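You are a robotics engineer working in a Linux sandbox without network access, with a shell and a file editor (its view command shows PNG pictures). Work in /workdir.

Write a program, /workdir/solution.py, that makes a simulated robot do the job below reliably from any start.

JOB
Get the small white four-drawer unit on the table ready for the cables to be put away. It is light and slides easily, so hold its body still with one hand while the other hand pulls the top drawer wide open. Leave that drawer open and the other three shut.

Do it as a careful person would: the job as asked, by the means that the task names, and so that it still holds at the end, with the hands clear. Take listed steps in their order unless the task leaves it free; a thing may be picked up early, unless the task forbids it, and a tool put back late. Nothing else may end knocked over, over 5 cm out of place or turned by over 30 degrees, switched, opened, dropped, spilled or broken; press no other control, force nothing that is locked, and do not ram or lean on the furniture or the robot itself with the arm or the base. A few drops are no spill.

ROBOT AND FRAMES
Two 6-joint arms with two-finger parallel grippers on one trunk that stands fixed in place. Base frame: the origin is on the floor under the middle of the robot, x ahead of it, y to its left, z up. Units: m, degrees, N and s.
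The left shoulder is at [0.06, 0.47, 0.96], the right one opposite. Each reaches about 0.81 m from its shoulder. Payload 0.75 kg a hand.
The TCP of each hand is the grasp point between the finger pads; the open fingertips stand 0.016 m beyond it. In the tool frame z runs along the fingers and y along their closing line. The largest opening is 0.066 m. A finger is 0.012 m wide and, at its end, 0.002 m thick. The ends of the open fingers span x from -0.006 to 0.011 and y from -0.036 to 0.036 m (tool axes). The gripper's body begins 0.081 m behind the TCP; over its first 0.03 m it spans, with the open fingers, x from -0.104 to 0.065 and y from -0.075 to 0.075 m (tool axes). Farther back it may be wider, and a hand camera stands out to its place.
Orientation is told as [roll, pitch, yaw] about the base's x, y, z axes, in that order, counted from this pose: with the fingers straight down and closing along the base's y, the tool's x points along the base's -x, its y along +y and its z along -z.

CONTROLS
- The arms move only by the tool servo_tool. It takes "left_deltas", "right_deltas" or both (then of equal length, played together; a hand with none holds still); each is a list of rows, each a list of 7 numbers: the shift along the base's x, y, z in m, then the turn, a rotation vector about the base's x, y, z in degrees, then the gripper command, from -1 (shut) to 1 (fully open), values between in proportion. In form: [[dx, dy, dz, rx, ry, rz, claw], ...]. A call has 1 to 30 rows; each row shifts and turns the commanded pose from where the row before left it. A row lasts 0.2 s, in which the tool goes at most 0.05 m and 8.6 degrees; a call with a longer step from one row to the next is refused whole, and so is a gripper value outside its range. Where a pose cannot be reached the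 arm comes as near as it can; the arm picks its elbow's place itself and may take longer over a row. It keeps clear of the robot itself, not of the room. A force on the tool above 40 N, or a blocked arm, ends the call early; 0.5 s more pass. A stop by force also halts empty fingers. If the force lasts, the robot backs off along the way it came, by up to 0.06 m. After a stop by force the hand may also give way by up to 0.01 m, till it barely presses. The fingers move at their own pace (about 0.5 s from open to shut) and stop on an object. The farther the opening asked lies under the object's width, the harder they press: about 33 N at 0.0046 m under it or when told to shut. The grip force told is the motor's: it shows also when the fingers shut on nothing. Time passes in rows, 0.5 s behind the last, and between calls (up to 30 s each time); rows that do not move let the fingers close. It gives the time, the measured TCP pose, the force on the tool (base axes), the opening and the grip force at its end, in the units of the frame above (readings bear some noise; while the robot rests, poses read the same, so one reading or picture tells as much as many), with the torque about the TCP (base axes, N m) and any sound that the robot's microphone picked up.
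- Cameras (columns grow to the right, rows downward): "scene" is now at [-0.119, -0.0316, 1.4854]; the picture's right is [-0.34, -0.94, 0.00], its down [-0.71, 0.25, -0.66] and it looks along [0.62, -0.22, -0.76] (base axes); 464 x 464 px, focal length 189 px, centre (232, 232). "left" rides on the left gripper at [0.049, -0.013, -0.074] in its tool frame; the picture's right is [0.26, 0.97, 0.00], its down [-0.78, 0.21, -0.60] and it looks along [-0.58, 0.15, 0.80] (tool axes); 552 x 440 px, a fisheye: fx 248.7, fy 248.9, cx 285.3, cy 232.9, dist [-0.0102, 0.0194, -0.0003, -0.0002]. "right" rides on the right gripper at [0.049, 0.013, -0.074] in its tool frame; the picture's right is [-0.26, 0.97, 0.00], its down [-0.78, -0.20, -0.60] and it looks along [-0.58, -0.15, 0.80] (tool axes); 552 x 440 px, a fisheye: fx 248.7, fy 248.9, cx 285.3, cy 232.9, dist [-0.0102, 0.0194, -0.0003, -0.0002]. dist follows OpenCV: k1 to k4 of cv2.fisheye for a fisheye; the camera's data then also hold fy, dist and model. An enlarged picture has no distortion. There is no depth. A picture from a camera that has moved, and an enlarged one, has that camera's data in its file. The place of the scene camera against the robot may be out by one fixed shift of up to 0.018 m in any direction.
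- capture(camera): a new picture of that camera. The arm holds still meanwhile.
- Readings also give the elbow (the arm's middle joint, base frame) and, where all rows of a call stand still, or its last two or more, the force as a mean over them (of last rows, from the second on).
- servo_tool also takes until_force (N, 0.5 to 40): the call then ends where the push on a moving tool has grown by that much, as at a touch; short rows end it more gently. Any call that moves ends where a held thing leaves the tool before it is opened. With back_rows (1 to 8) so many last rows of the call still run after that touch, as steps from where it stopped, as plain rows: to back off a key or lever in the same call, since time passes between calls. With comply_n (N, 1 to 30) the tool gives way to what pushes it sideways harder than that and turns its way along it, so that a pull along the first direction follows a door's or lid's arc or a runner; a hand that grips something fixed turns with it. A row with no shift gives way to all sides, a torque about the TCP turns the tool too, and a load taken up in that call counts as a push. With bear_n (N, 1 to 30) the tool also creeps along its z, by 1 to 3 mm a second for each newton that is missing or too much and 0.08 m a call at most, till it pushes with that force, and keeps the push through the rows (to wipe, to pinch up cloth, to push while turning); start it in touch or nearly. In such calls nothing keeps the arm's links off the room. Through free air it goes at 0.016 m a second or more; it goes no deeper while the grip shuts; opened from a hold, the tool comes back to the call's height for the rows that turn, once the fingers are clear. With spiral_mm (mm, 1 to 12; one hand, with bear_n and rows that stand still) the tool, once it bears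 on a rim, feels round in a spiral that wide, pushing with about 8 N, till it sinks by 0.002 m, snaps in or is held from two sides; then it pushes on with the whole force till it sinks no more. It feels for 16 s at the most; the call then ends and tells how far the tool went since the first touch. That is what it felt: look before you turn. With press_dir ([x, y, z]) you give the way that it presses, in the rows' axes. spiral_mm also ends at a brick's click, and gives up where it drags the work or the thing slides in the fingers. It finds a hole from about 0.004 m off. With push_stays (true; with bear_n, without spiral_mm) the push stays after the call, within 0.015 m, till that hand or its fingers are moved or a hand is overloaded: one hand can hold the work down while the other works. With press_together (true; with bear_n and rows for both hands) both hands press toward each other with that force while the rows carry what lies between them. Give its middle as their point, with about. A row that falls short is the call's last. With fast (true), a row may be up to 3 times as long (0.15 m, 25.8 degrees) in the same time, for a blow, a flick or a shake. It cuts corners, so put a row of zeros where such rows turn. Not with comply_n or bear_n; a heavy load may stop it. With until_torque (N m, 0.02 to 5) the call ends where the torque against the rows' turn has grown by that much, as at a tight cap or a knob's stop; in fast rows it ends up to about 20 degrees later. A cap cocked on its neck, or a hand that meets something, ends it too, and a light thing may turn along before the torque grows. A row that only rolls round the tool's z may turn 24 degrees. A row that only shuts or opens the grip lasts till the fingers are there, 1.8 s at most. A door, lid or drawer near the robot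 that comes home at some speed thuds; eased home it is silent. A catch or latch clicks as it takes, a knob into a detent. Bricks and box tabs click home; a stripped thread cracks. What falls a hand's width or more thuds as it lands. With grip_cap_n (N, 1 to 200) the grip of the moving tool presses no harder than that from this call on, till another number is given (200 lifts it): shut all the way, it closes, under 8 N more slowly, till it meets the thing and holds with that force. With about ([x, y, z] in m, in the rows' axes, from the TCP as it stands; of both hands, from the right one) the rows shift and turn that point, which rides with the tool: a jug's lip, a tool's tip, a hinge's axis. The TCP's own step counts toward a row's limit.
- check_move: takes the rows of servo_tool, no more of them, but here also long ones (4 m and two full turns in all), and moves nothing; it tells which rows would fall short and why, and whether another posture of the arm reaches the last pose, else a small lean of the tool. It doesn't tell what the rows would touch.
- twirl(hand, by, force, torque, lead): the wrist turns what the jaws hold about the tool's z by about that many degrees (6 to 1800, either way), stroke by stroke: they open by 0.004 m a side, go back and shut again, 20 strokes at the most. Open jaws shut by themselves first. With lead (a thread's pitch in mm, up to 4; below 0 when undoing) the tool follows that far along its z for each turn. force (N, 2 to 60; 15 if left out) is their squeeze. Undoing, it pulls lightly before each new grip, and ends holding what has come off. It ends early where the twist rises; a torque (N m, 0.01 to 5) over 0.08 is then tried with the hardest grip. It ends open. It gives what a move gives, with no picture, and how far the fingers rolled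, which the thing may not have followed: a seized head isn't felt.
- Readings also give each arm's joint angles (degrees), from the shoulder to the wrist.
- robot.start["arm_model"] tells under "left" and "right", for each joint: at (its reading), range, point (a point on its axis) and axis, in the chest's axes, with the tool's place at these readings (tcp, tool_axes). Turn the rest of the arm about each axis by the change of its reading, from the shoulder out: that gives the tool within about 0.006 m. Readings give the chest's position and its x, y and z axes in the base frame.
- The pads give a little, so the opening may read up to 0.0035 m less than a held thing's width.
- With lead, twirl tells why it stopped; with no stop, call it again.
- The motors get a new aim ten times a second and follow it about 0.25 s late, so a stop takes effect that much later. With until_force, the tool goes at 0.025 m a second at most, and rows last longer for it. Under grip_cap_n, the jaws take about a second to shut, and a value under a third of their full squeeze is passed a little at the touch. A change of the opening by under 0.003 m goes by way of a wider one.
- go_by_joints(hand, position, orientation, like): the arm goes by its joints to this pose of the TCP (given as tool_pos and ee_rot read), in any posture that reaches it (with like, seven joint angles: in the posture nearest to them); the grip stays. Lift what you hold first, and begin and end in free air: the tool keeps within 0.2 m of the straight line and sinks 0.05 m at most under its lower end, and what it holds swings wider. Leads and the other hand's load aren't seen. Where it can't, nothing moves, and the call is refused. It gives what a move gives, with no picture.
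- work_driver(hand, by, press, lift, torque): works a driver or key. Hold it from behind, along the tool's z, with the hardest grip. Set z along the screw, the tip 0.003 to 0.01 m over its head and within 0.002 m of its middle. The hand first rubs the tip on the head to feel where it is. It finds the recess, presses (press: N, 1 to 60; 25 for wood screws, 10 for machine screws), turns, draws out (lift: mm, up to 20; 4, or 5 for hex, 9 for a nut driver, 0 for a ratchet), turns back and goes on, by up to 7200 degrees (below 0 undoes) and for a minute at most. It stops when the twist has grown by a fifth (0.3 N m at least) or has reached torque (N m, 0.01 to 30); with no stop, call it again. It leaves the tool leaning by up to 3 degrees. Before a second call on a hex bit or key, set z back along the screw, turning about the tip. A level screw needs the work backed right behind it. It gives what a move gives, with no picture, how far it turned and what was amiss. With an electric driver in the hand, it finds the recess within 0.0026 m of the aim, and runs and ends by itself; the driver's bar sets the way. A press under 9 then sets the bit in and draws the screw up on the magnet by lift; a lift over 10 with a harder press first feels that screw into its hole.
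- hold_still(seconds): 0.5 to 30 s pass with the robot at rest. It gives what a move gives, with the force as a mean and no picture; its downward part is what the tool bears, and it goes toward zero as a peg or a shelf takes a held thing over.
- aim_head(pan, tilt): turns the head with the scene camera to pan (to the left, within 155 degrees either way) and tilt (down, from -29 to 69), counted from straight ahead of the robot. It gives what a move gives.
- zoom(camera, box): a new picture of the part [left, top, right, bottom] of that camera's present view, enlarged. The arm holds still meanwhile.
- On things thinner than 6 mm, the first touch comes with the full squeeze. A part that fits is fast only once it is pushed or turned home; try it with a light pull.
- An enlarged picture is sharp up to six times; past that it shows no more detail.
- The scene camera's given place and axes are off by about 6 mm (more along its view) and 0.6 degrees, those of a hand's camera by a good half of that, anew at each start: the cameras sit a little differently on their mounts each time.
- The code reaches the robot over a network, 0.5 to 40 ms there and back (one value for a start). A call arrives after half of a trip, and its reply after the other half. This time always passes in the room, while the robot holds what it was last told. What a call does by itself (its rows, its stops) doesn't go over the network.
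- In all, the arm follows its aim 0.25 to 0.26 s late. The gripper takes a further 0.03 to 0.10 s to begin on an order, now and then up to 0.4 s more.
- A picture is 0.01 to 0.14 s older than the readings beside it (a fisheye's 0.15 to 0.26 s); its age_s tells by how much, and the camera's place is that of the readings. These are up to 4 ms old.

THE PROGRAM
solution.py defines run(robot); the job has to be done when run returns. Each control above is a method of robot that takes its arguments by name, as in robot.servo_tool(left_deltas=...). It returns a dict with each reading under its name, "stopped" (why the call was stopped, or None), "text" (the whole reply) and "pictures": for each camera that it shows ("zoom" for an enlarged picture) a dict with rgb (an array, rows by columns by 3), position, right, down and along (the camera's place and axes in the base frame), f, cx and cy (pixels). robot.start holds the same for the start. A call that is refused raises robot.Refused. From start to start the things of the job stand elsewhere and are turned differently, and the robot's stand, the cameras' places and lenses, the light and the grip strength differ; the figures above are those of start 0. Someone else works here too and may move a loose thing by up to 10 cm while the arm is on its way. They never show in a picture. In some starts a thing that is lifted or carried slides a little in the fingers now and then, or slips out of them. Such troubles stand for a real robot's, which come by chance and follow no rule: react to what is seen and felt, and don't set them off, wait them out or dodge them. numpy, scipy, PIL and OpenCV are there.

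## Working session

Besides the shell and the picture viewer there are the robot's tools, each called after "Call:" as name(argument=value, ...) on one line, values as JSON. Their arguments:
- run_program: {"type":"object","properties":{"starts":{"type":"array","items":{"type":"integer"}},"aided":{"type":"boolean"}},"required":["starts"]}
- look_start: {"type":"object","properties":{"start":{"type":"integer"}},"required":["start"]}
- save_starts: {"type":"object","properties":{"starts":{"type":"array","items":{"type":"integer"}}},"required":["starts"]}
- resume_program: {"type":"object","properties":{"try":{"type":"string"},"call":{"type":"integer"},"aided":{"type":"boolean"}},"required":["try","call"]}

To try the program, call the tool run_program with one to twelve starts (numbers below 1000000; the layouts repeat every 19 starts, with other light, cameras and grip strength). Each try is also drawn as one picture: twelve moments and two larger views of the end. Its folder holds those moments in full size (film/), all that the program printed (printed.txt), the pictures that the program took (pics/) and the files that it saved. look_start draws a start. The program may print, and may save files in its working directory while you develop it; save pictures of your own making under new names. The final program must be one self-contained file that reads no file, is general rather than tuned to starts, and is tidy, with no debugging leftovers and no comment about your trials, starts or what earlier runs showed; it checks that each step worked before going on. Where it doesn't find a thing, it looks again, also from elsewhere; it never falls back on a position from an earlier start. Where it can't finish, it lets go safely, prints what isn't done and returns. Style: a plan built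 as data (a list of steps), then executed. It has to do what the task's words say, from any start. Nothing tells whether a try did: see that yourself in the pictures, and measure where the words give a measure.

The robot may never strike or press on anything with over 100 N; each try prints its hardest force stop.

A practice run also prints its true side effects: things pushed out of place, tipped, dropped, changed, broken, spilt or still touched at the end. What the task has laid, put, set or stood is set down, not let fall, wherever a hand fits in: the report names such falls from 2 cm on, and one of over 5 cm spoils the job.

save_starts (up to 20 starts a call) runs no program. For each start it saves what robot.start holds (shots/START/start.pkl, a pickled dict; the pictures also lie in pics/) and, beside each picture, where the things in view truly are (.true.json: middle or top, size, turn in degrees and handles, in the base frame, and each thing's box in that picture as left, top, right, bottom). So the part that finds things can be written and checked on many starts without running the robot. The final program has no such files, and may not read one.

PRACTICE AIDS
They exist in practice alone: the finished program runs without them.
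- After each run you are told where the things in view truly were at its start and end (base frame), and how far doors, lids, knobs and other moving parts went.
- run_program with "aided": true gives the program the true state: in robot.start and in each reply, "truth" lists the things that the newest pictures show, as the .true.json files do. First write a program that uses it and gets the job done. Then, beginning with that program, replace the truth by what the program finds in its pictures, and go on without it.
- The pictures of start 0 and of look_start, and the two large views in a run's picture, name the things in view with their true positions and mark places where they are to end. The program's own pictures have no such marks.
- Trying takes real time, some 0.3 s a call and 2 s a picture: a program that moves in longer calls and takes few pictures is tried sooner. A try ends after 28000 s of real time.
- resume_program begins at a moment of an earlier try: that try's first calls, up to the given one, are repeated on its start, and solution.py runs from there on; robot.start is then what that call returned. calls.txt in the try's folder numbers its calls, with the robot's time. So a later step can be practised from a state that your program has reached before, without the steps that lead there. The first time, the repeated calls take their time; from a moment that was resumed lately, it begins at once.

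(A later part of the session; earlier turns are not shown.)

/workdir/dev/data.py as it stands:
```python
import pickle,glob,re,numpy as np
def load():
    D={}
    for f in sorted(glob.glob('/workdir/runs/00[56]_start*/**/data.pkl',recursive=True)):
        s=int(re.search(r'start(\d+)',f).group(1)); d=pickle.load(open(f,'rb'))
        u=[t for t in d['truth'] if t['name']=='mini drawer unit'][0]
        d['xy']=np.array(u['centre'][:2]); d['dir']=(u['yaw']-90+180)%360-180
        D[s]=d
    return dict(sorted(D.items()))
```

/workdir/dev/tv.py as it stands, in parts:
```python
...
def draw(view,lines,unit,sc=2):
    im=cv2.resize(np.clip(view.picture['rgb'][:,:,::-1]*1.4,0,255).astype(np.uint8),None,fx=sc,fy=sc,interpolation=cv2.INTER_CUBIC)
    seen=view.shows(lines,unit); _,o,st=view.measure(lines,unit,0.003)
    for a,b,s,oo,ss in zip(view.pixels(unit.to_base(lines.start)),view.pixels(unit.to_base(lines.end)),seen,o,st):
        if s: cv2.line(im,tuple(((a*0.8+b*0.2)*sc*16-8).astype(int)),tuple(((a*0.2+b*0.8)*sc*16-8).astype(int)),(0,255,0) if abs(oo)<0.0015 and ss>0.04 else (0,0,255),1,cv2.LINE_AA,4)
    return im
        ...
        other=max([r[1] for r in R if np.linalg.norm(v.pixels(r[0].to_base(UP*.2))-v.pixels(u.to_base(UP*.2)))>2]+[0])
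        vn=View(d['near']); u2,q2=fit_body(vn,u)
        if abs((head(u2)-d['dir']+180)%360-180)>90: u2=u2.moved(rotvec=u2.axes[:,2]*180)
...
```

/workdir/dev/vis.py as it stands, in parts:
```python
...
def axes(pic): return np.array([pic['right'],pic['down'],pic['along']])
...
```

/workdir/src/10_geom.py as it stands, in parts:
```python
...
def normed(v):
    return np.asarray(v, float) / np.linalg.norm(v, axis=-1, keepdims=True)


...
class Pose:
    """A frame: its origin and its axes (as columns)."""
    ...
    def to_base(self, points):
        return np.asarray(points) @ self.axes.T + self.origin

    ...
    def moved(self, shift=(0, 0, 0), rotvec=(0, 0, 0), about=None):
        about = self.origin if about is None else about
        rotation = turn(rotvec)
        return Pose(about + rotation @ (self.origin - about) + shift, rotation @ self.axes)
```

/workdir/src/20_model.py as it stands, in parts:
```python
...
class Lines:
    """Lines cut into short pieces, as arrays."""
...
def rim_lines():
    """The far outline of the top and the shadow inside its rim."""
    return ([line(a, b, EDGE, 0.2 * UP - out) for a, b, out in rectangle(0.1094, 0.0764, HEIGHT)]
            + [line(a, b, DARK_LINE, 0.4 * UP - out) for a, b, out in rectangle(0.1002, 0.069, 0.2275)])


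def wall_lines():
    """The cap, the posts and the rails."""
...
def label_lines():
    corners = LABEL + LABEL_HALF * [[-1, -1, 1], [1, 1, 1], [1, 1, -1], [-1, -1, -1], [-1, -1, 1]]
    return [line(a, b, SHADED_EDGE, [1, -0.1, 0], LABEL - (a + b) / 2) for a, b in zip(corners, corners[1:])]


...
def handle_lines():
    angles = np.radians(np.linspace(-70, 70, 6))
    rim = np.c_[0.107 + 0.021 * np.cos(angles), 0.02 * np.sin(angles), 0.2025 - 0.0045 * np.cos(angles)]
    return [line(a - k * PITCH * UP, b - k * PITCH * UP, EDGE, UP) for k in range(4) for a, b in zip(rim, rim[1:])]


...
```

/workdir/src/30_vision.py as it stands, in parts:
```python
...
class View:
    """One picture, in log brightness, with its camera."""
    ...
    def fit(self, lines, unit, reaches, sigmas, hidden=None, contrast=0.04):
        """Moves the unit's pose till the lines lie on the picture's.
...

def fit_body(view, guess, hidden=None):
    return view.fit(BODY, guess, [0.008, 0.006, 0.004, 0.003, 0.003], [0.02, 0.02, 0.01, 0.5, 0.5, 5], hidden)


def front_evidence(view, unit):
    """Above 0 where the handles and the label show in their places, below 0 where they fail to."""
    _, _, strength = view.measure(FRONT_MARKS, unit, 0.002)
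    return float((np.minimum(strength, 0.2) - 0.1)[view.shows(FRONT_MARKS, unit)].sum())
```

```bash
cd /workdir; python3 - <<'E'
s=open('src/30_vision.py').read()
a=s.index('def fit_body'); b=s.index('def front_evidence')
s=s[:a]+'''def fit_body(view, guess, hidden=None):
    return view.fit(BODY, guess, [0.006, 0.004, 0.003, 0.003], [0.02, 0.02, 0.01, 0.5, 0.5, 5], hidden)


def settle_body(view, guess, hidden=None):
    """Fits the body from several sides, since its many parallel lines can catch a single fit."""
    best = fit_body(view, guess, hidden)
    sight = normed(guess.to_base(UP * HEIGHT) - view.camera.origin)
    for _ in range(3):
        unit, share = best
        nudges = [0.007 * unit.axes[:, 0], 0.007 * unit.axes[:, 1], 0.02 * sight]
        tries = [unit.moved(s * nudge) for nudge in nudges for s in (-1, 1)]
        tries += [unit.moved(rotvec=s * 2 * UP) for s in (-1, 1)]
        best = max([best] + [fit_body(view, t, hidden) for t in tries], key=lambda fit: fit[1])
        if best[1] < share + 0.02:
            break
    return best


'''+s[b:]
open('src/30_vision.py','w').write(s)
s=open('dev/tv.py').read()
s=s.replace("u2,q2=fit_body(vn,u)","u2,q2=settle_body(vn,u)")
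open('dev/tv.py','w').write(s)
E
python3 dev/tv.py | head -21; python3 - <<'E'
import sys; sys.path.insert(0,'dev')
from tv import *
D=load(); F={s:Pose(*v) for s,v in pickle.load(open('dev/F.pkl','rb')).items()}
L=Lines(rim_lines()+wall_lines()+handle_lines()+label_lines(),0.02)
cv2.imwrite('dev/m.png',np.vstack([np.hstack([draw(View(D[s]['near']),L,F[s],1.3) for s in r]) for r in ([2,3,11],[18,17,1])]))
E
```

```text
0 rank 0 q 0.88 other 0.27 near 0.96 [ 3.3 -3.4  1. ] dyaw -0.1 ev -0.25 -1.68 t 6.2 9.2
1 rank 0 q 0.42 other 0.24 near 0.90 [ -7.8 -13.3 -10.5] dyaw 0.1 ev -0.07 -0.84 t 5.8 9.8
2 rank 0 q 0.62 other 0.37 near 0.74 [ 13.7  -9.9 -18.1] dyaw -2.0 ev 0.42 0.00 t 5.6 9.5
3 rank 0 q 0.79 other 0.30 near 0.81 [-25.3  -7.   11.5] dyaw -0.7 ev -1.61 0.00 t 5.8 8.6
4 rank 0 q 0.80 other 0.52 near 0.87 [ 2.2 -9.5 -3.9] dyaw 0.3 ev 0.00 -1.25 t 5.6 8.4
5 rank 0 q 0.61 other 0.38 near 0.84 [ 24.3  -0.7 -10.8] dyaw -0.2 ev -1.51 0.00 t 5.3 9.0
6 rank 0 q 0.88 other 0.60 near 0.96 [ 5.  10.1  4.4] dyaw -0.8 ev -0.04 -1.77 t 5.4 9.2
7 rank 0 q 0.72 other 0.61 near 0.75 [-3.  26.2 -2.1] dyaw 0.7 ev -0.27 -1.67 t 4.8 7.5
8 rank 1 q 0.84 other 0.38 near 0.89 [10.3  8.6 -5.2] dyaw 0.9 ev -0.05 -1.77 t 5.1 7.7
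9 rank 0 q 0.85 other 0.37 near 0.92 [ 1.8  8.2 10.6] dyaw -0.1 ev -0.29 -1.48 t 5.2 8.1
10 rank 0 q 0.80 other 0.40 near 0.90 [-8.2 -8.4  3.1] dyaw 0.5 ev -0.11 -0.67 t 5.0 8.7
11 rank 0 q 0.57 other 0.40 near 0.80 [ 20.7  -8.6 -16.6] dyaw -1.4 ev -0.74 0.00 t 5.3 10.3
12 rank 0 q 0.87 other 0.39 near 0.89 [-17.7   1.5   4.3] dyaw 0.3 ev -0.28 -1.84 t 5.0 7.6
13 rank 0 q 0.68 other 0.26 near 0.82 [ 7.7 -2.  -9.8] dyaw 0.3 ev 1.46 -0.15 t 5.0 7.7
14 rank 0 q 0.72 other 0.50 near 0.77 [  3.6 -15.5  -5.2] dyaw 0.0 ev 0.58 -0.96 t 5.6 9.7
15 rank 0 q 0.68 other 0.50 near 0.73 [-12.8   0.1  -8. ] dyaw -0.2 ev 0.82 0.00 t 5.6 9.0
16 rank 0 q 0.60 other 0.31 near 0.97 [-7.8  8.5 -9.6] dyaw 0.1 ev 2.05 0.00 t 5.4 8.2
17 rank 0 q 0.86 other 0.31 near 0.91 [ 3.2 -7.4 -5.9] dyaw 0.9 ev 1.21 -0.13 t 5.9 8.7
18 rank 0 q 0.77 other 0.61 near 0.98 [ 20.3 -10.5  -9.2] dyaw 0.4 ev -0.19 0.00 t 5.6 9.6
19 rank 0 q 0.93 other 0.30 near 0.97 [-9.1  8.5  3.1] dyaw -0.0 ev -0.23 -1.79 t 5.5 9.6
27 rank 0 q 0.74 other 0.28 near 0.87 [-6.6  3.   4.2] dyaw -0.1 ev -0.18 -1.80 t 5.7 8.5
```

View /workdir/dev/m.png

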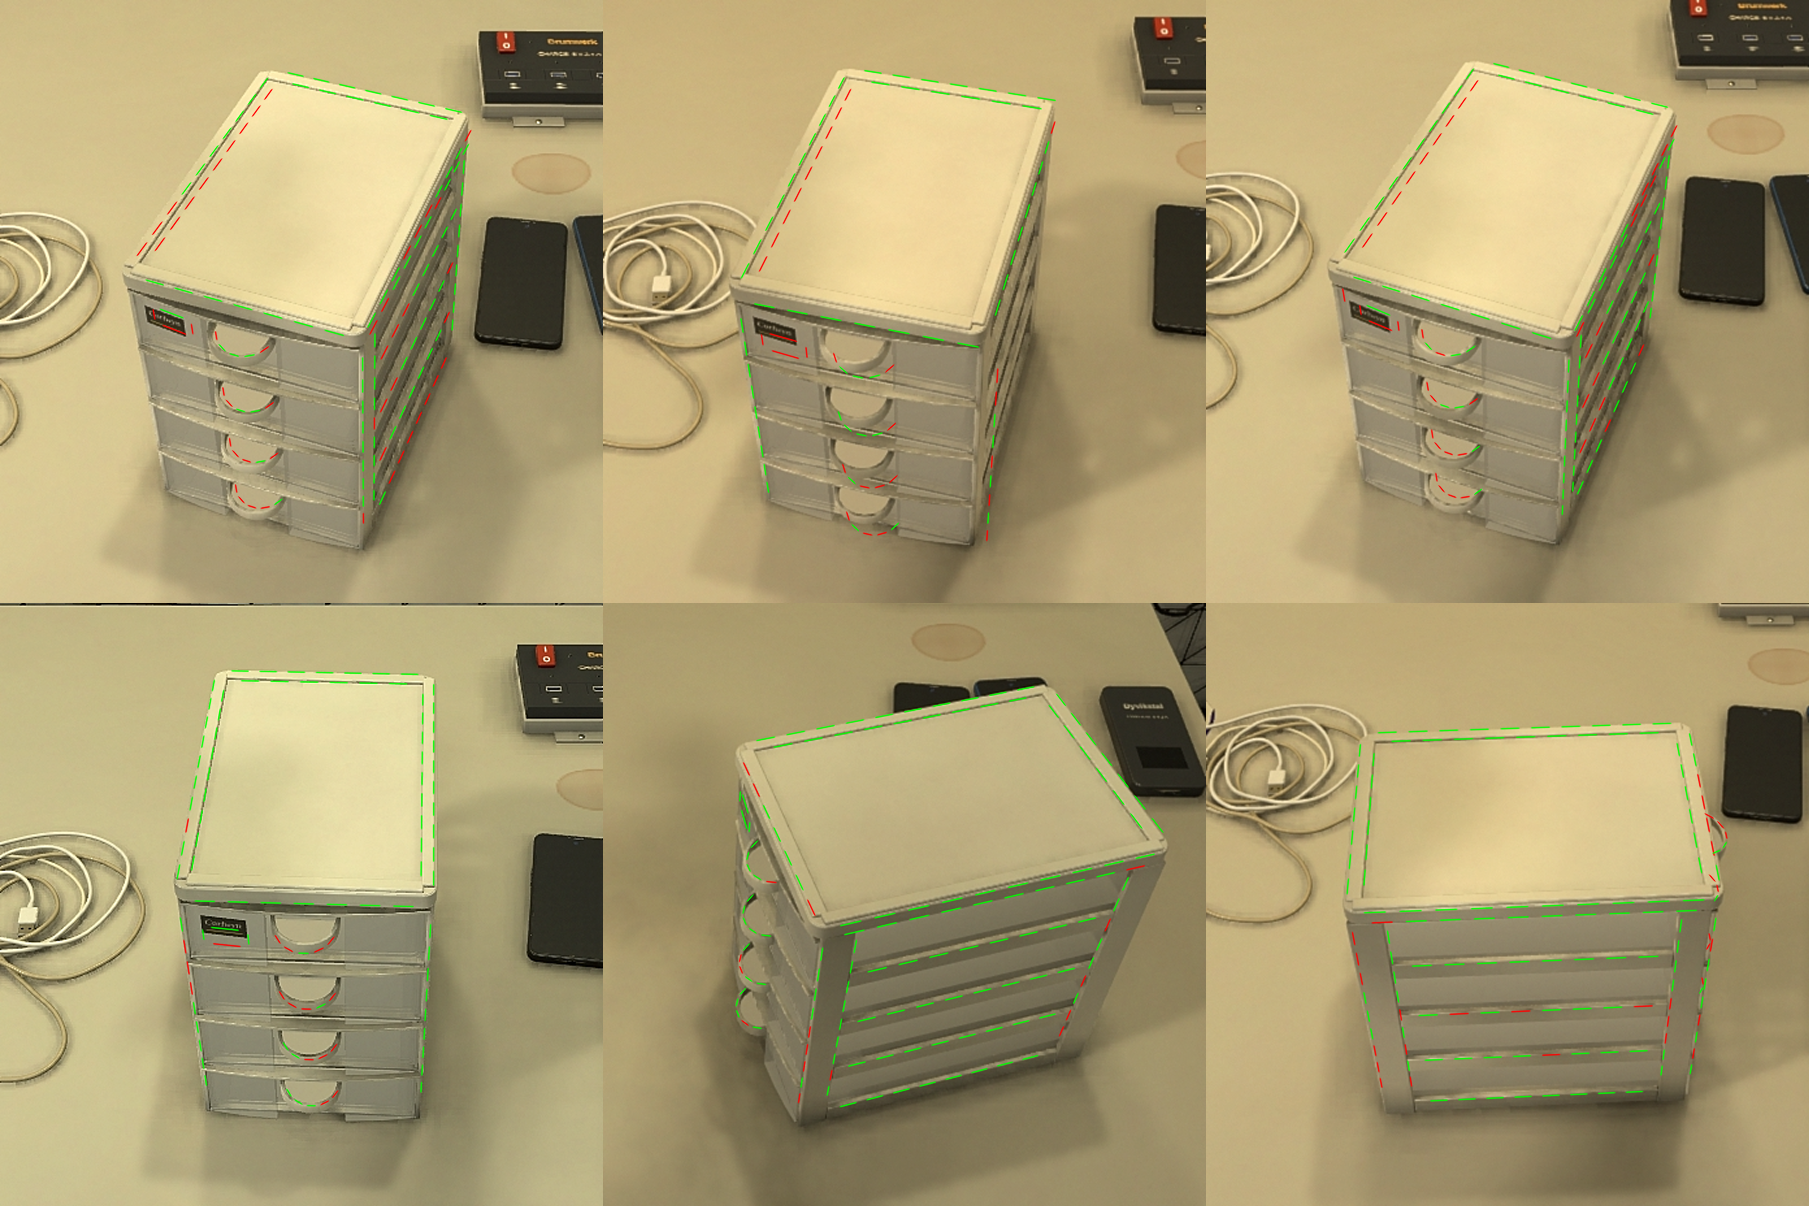

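```bash
cd /workdir && ls -la . src dev runs && cat src/10_geom.py src/20_model.py src/30_vision.py
```

```text
.:
total 40
drwxr-xr-x  8 agent agent 4096 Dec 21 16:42 .
drwxr-xr-x 22 root  root  4096 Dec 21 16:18 ..
drwxr-xr-x  2 agent agent 4096 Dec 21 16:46 dev
drwxr-xr-x  2 agent agent 4096 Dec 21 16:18 pics
drwxr-xr-x 27 agent agent 4096 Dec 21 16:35 runs
drwxr-xr-x 21 agent agent 4096 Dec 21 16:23 shots
-rw-r--r--  1 agent agent 4267 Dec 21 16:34 solution.py
drwxr-xr-x  2 agent agent 4096 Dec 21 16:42 src
drwxr-xr-x  3 agent agent 4096 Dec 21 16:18 start0

dev:
total 8896
drwxr-xr-x 2 agent agent    4096 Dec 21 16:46 .
drwxr-xr-x 8 agent agent    4096 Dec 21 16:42 ..
-rw-r--r-- 1 agent agent    3524 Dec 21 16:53 F.pkl
-rw-r--r-- 1 agent agent    3524 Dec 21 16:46 F2.pkl
-rw-r--r-- 1 agent agent    1284 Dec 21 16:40 HP.pkl
-rw-r--r-- 1 agent agent    3200 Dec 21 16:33 P.pkl
-rw-r--r-- 1 agent agent    3249 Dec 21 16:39 ba.py
-rw-r--r-- 1 agent agent    4671 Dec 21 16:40 ba2.py
-rw-r--r-- 1 agent agent    3898 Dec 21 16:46 cal.py
-rw-r--r-- 1 agent agent     423 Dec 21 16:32 data.py
-rw-r--r-- 1 agent agent    1047 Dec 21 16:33 faces.py
-rw-r--r-- 1 agent agent    1104 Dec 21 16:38 fr.py
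-rw-r--r-- 1 agent agent    1677 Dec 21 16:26 kin.py
-rw-r--r-- 1 agent agent 2696223 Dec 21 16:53 m.png
-rw-r--r-- 1 agent agent 1570306 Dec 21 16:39 m2.png
-rw-r--r-- 1 agent agent     710 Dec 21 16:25 mont.py
-rw-r--r-- 1 agent agent    1000 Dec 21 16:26 mv.py
-rw-r--r-- 1 agent agent     786 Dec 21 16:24 ov.py
-rw-r--r-- 1 agent agent 2395540 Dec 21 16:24 ov0.png
-rw-r--r-- 1 agent agent 2351195 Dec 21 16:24 ov1.png
-rw-r--r-- 1 agent agent    1441 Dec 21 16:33 reg.py
-rw-r--r-- 1 agent agent     243 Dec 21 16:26 t1.py
-rw-r--r-- 1 agent agent    2439 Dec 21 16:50 tv.py
-rw-r--r-- 1 agent agent    1260 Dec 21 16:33 vis.py

runs:
total 108
drwxr-xr-x 27 agent agent 4096 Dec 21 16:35 .
drwxr-xr-x  8 agent agent 4096 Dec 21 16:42 ..
drwxr-xr-x  3 agent agent 4096 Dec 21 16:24 002_start1
drwxr-xr-x  4 agent agent 4096 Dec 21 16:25 003_start3
drwxr-xr-x  4 agent agent 4096 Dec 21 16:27 004_start1
drwxr-xr-x  4 agent agent 4096 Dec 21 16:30 005_start0
drwxr-xr-x  4 agent agent 4096 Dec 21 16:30 005_start1
drwxr-xr-x  4 agent agent 4096 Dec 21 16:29 005_start10
drwxr-xr-x  4 agent agent 4096 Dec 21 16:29 005_start11
drwxr-xr-x  4 agent agent 4096 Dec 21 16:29 005_start2
drwxr-xr-x  4 agent agent 4096 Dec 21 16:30 005_start3
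drwxr-xr-x  4 agent agent 4096 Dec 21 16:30 005_start4
drwxr-xr-x  4 agent agent 4096 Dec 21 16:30 005_start5
drwxr-xr-x  4 agent agent 4096 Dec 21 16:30 005_start6
drwxr-xr-x  4 agent agent 4096 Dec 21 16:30 005_start7
drwxr-xr-x  4 agent agent 4096 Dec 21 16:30 005_start8
drwxr-xr-x  4 agent agent 4096 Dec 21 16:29 005_start9
drwxr-xr-x  4 agent agent 4096 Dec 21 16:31 006_start12
drwxr-xr-x  4 agent agent 4096 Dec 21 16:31 006_start13
drwxr-xr-x  4 agent agent 4096 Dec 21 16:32 006_start14
drwxr-xr-x  4 agent agent 4096 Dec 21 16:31 006_start15
drwxr-xr-x  4 agent agent 4096 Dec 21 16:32 006_start16
drwxr-xr-x  4 agent agent 4096 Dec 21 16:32 006_start17
drwxr-xr-x  4 agent agent 4096 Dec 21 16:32 006_start18
drwxr-xr-x  4 agent agent 4096 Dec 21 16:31 006_start19
drwxr-xr-x  4 agent agent 4096 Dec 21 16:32 006_start27
drwxr-xr-x  4 agent agent 4096 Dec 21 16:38 007_start20

src:
total 24
drwxr-xr-x 2 agent agent 4096 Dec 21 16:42 .
drwxr-xr-x 8 agent agent 4096 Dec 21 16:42 ..
-rw-r--r-- 1 agent agent 1306 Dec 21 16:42 10_geom.py
-rw-r--r-- 1 agent agent 3774 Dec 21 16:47 20_model.py
-rw-r--r-- 1 agent agent 7365 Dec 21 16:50 30_vision.py
import cv2
import numpy as np
from scipy import ndimage
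from scipy.spatial.transform import Rotation

UP = np.array([0.0, 0.0, 1.0])
FINGERS_DOWN = np.diag([-1.0, 1.0, -1.0])


# ---------------------------------------------------------------- geometry

def normed(v):
    return np.asarray(v, float) / np.linalg.norm(v, axis=-1, keepdims=True)


def turn(rotvec):
    """The rotation matrix of a rotation vector in degrees."""
    return Rotation.from_rotvec(np.radians(rotvec)).as_matrix()


def turn_between(old, new):
    """The rotation vector, in degrees, that takes one orientation to another."""
    return np.degrees(Rotation.from_matrix(new @ old.T).as_rotvec())


class Pose:
    """A frame: its origin and its axes (as columns)."""

    def __init__(self, origin, axes):
        self.origin, self.axes = np.asarray(origin, float), np.asarray(axes, float)

    def to_base(self, points):
        return np.asarray(points) @ self.axes.T + self.origin

    def from_base(self, points):
        return (np.asarray(points) - self.origin) @ self.axes

    def moved(self, shift=(0, 0, 0), rotvec=(0, 0, 0), about=None):
        about = self.origin if about is None else about
        rotation = turn(rotvec)
        return Pose(about + rotation @ (self.origin - about) + shift, rotation @ self.axes)


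# ---------------------------------------------------------------- the drawer unit's shape
# The unit's frame: origin on the table under its middle, x out of its front, z up.

TABLE_Z = 0.75
HALF_DEPTH, HALF_WIDTH, HEIGHT = 0.110, 0.076, 0.229
PITCH = 0.0525                               # from one drawer to the next
TRAVEL = 0.15                                # of a drawer, from shut to its stop
HANDLE = np.array([0.128, 0.0, 0.194])       # the tip of the top drawer's handle
LABEL = np.array([0.114, -0.0482, 0.196])    # the middle of the dark label on the top drawer
LABEL_HALF = np.array([0.0014, 0.0139, 0.0073])
EDGE, DARK_LINE, SHADED_EDGE = range(3)


def line(start, end, kind, normal, darker=(0, 0, 0)):
    """A line on the unit, seen from the side of `normal`; a shaded edge is darker toward `darker`."""
    return start, end, kind, normal, darker


class Lines:
    """Lines cut into short pieces, as arrays."""

    def __init__(self, lines, piece):
        rows = []
        for start, end, *look in lines:
            cuts = np.linspace(start, end, 1 + max(1, round(np.linalg.norm(np.subtract(end, start)) / piece)))
            rows += [(a, b, *look) for a, b in zip(cuts, cuts[1:])]
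        self.start, self.end, self.kind, self.normal, self.darker = (np.array(c) for c in zip(*rows))
        self.middle = (self.start + self.end) / 2


def rectangle(x, y, z):
    """The four sides of a level rectangle, without its corners, each with its outward direction."""
    for s in (-1, 1):
        yield [0.007 - x, s * y, z], [x - 0.007, s * y, z], np.array([0, s, 0])
        yield [s * x, 0.007 - y, z], [s * x, y - 0.007, z], np.array([s, 0, 0])


def rim_lines():
    """The far outline of the top and the shadow inside its rim."""
    return ([line(a, b, EDGE, 0.2 * UP - out) for a, b, out in rectangle(0.1094, 0.0764, HEIGHT)]
            + [line(a, b, DARK_LINE, 0.4 * UP - out) for a, b, out in rectangle(0.1002, 0.069, 0.2275)])


def wall_lines():
    """The cap, the posts and the rails."""
    lines = [line(a, b, SHADED_EDGE, out, out - UP) for a, b, out in rectangle(0.1107, 0.0756, 0.2234)]
    for s in (-1, 1):
        y, out = s * 0.0756, [0, s, 0]
        lines += [line([-0.1, y, 0.214], [0.1, y, 0.214], EDGE, out)]
        lines += [line([-0.08, y, z], [0.08, y, z], SHADED_EDGE, out, -UP) for z in 0.171 - PITCH * np.arange(4)]
        for e in (-1, 1):
            lines += [line([e * 0.0877, y, 0.03], [e * 0.0877, y, 0.21], EDGE, out),
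                      line([e * 0.1084, y, 0.03], [e * 0.1084, y, 0.21], EDGE, [e, s, 0])]
    return lines


def label_lines():
    corners = LABEL + LABEL_HALF * [[-1, -1, 1], [1, 1, 1], [1, 1, -1], [-1, -1, -1], [-1, -1, 1]]
    return [line(a, b, SHADED_EDGE, [1, -0.1, 0], LABEL - (a + b) / 2) for a, b in zip(corners, corners[1:])]


def gap_lines():
    """The dark gaps over the upper drawers."""
    return [line([0.1105, -0.068, z], [0.1105, 0.068, z], DARK_LINE, [1, 0, 0]) for z in 0.2135 - PITCH * np.arange(2)]


def front_outline():
    return ([line([0.11, -0.066, 0.2265], [0.11, 0.066, 0.2265], EDGE, [1, 0, 0])]
            + [line([0.107, y, 0.06], [0.107, y, 0.21], EDGE, [1, 0, 0]) for y in (-0.075, 0.075)])


def handle_lines():
    angles = np.radians(np.linspace(-70, 70, 6))
    rim = np.c_[0.107 + 0.021 * np.cos(angles), 0.02 * np.sin(angles), 0.2025 - 0.0045 * np.cos(angles)]
    return [line(a - k * PITCH * UP, b - k * PITCH * UP, EDGE, UP) for k in range(4) for a, b in zip(rim, rim[1:])]


TOP = Lines(rim_lines(), 0.006)
BODY = Lines(rim_lines() + wall_lines(), 0.025)
FRONT_MARKS = Lines(handle_lines() + label_lines(), 0.01)
FRONT_COARSE = Lines(label_lines() + gap_lines(), 0.015)
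FRONT = Lines(label_lines() + gap_lines() + front_outline(), 0.015)


# ---------------------------------------------------------------- seeing

class View:
    """One picture, in log brightness, with its camera."""

    def __init__(self, picture):
        self.picture = picture
        self.camera = Pose(picture["position"], np.array([picture[k] for k in ("right", "down", "along")]).T)
        self.grey = cv2.GaussianBlur(np.log(picture["rgb"].mean(axis=2, dtype=np.float32) + 8), (0, 0), 0.6)

    def pixels(self, points):
        pic, p = self.picture, self.camera.from_base(points)
        if pic.get("model") == "fisheye":
            radius = np.hypot(p[..., 0], p[..., 1]) + 1e-9
            angle = np.arctan2(radius, p[..., 2])
            scale = angle * np.polyval([*pic["dist"][::-1], 1.0], angle ** 2) / radius
        else:
            scale = 1 / np.maximum(p[..., 2], 1e-3)
        return p[..., :2] * scale[..., None] * [pic["f"], pic.get("fy", pic["f"])] + [pic["cx"], pic["cy"]]

    def sample(self, points):
        uv = self.pixels(points) - 0.5
        return ndimage.map_coordinates(self.grey, [uv[..., 1], uv[..., 0]], order=1, mode="nearest")

    def shows(self, lines, unit):
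        """Which pieces face the camera, lie in the picture and aren't behind the unit's body."""
        rays = unit.from_base(self.camera.origin) - lines.middle
        facing = (normed(rays) * normed(lines.normal)).sum(axis=1) > 0.12
        along = lines.middle[:, None] + normed(rays)[:, None] * np.linspace(0, 0.2, 40)[:, None]
        inside = np.abs(along - UP * HEIGHT / 2) < [HALF_DEPTH - 0.004, HALF_WIDTH - 0.002, HEIGHT / 2 - 0.004]
        uv = self.pixels(unit.to_base(lines.middle))
        framed = ((uv > 5) & (uv < np.array(self.grey.shape[::-1]) - 5)).all(axis=1)
        return facing & framed & ~inside.all(axis=2).any(axis=1)

    def measure(self, lines, unit, reach):
        """Looks up to `reach` to both sides of each piece for what it should look like.

        Gives the directions looked along, the offsets of the best matches and their strengths.
        """
        step = 0.0004
        start, end = unit.to_base(lines.start), unit.to_base(lines.end)
        across = normed(np.cross(end - start, self.camera.origin - (start + end) / 2))
        across[(across * (lines.darker @ unit.axes.T)).sum(axis=1) < 0] *= -1
        margin = 12
        offsets = np.arange(-round(reach / step) - margin, round(reach / step) + margin + 1) * step
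        points = np.linspace(start, end, 14, axis=1)[:, 1:-1, None] + across[:, None, None] * offsets[:, None]
        profile = self.sample(points).mean(axis=1)
        slope = ndimage.gaussian_filter1d(profile, 2.0, order=1) * 5
        dip = ndimage.gaussian_filter1d(profile, 7.0) - ndimage.gaussian_filter1d(profile, 2.0)
        response = np.choose(lines.kind[:, None], [np.abs(slope), 2 * dip, -slope])
        response, offsets = response[:, margin:-margin], offsets[margin:-margin]
        peaks = response == ndimage.maximum_filter1d(response, 3)
        peaks[:, [0, -1]] = False
        best = np.argmax(peaks * response * (1 - 0.6 * (offsets / reach) ** 2), axis=1)
        return across, offsets[best], (peaks * response)[np.arange(len(best)), best]

    def fit(self, lines, unit, reaches, sigmas, hidden=None, contrast=0.04):
        """Moves the unit's pose till the lines lie on the picture's.

        `sigmas` tell how freely it shifts (m) and turns (degrees), by base axes. Gives the pose
        and the share of the visible pieces that were found in their places.
        """
        pivot = unit.to_base(lines.middle.mean(axis=0))
        sigmas, total, guess = np.array(sigmas), np.zeros(6), unit
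        for reach in reaches:
            seen = self.shows(lines, unit)
            if hidden:
                seen &= ~hidden(unit.to_base(lines.middle))
            across, offset, strength = self.measure(lines, unit, reach)
            arm = unit.to_base(lines.middle) - pivot - total[:3]
            jacobian = np.c_[across, np.radians(np.cross(arm, across))]
            trust = seen * np.clip(strength / (2 * contrast), 0, 1)
            change = np.zeros(6)
            for spread in reach * np.array([1, 0.6, 0.4, 0.25, 0.25]):
                weight = trust / (1 + ((offset - jacobian @ change) / spread) ** 2) ** 2 / 0.001 ** 2
                change = np.linalg.solve(jacobian.T * weight @ jacobian + np.diag(sigmas ** -2.0),
                                         jacobian.T * weight @ offset - total / sigmas ** 2)
            total += change
            unit = guess.moved(total[:3], total[3:], pivot)
        found = seen & (strength > contrast) & (np.abs(offset - jacobian @ change) < 0.0015)
        return unit, found.sum() / max(seen.sum(), 20)


def top_candidates(view, count=10):
    """Poses at which the picture, flattened at the height of the unit's top, shows such a rectangle."""
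    cell, corner = 0.002, np.array([0.05, -0.6, TABLE_Z + HEIGHT])
    ys, xs = np.mgrid[0:600, 0:450] * cell
    flat = cv2.GaussianBlur(view.sample(corner + np.dstack([xs, ys, 0 * xs])), (0, 0), 0.6)
    dy, dx = np.gradient(flat)
    size = np.hypot(dx, dy) + 1e-6
    doubled = (dx + 1j * dy) ** 2 / size / (size + 0.015)
    fields = [cv2.GaussianBlur(f.astype(np.float32), (0, 0), 1.2) for f in (doubled.real, doubled.imag)]
    headings = np.arange(0, 180, 2.0)
    scores = []
    for heading in headings:
        axes = turn(UP * heading)
        col, row = (np.round(TOP.middle @ axes.T / cell).astype(int) + 70).T[:2]
        run = (TOP.end - TOP.start) @ axes.T
        wanted = -np.exp(2j * np.arctan2(run[:, 1], run[:, 0]))
        score = 0
        for field, part in zip(fields, (wanted.real, wanted.imag)):
            kernel = np.zeros((141, 141), np.float32)
            np.add.at(kernel, (row, col), part)
            score = score + cv2.filter2D(field, -1, kernel, borderType=cv2.BORDER_CONSTANT)
        scores.append(score)
    best, heading = np.max(scores, axis=0), headings[np.argmax(scores, axis=0)]
    rows, cols = np.nonzero(best == ndimage.maximum_filter(best, 7))
    order = np.argsort(-best[rows, cols])[:count]
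    return [Pose([corner[0] + c * cell, corner[1] + r * cell, TABLE_Z], turn(UP * heading[r, c]))
            for r, c in zip(rows[order], cols[order])]


def fit_body(view, guess, hidden=None):
    return view.fit(BODY, guess, [0.006, 0.004, 0.003, 0.003], [0.02, 0.02, 0.01, 0.5, 0.5, 5], hidden)


def settle_body(view, guess, hidden=None):
    """Fits the body from several sides, since its many parallel lines can catch a single fit."""
    best = fit_body(view, guess, hidden)
    sight = normed(guess.to_base(UP * HEIGHT) - view.camera.origin)
    for _ in range(3):
        unit, share = best
        nudges = [0.007 * unit.axes[:, 0], 0.007 * unit.axes[:, 1], 0.02 * sight]
        tries = [unit.moved(s * nudge) for nudge in nudges for s in (-1, 1)]
        tries += [unit.moved(rotvec=s * 2 * UP) for s in (-1, 1)]
        best = max([best] + [fit_body(view, t, hidden) for t in tries], key=lambda fit: fit[1])
        if best[1] < share + 0.02:
            break
    return best


def front_evidence(view, unit):
    """Above 0 where the handles and the label show in their places, below 0 where they fail to."""
    _, _, strength = view.measure(FRONT_MARKS, unit, 0.002)
    return float((np.minimum(strength, 0.2) - 0.1)[view.shows(FRONT_MARKS, unit)].sum())
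```

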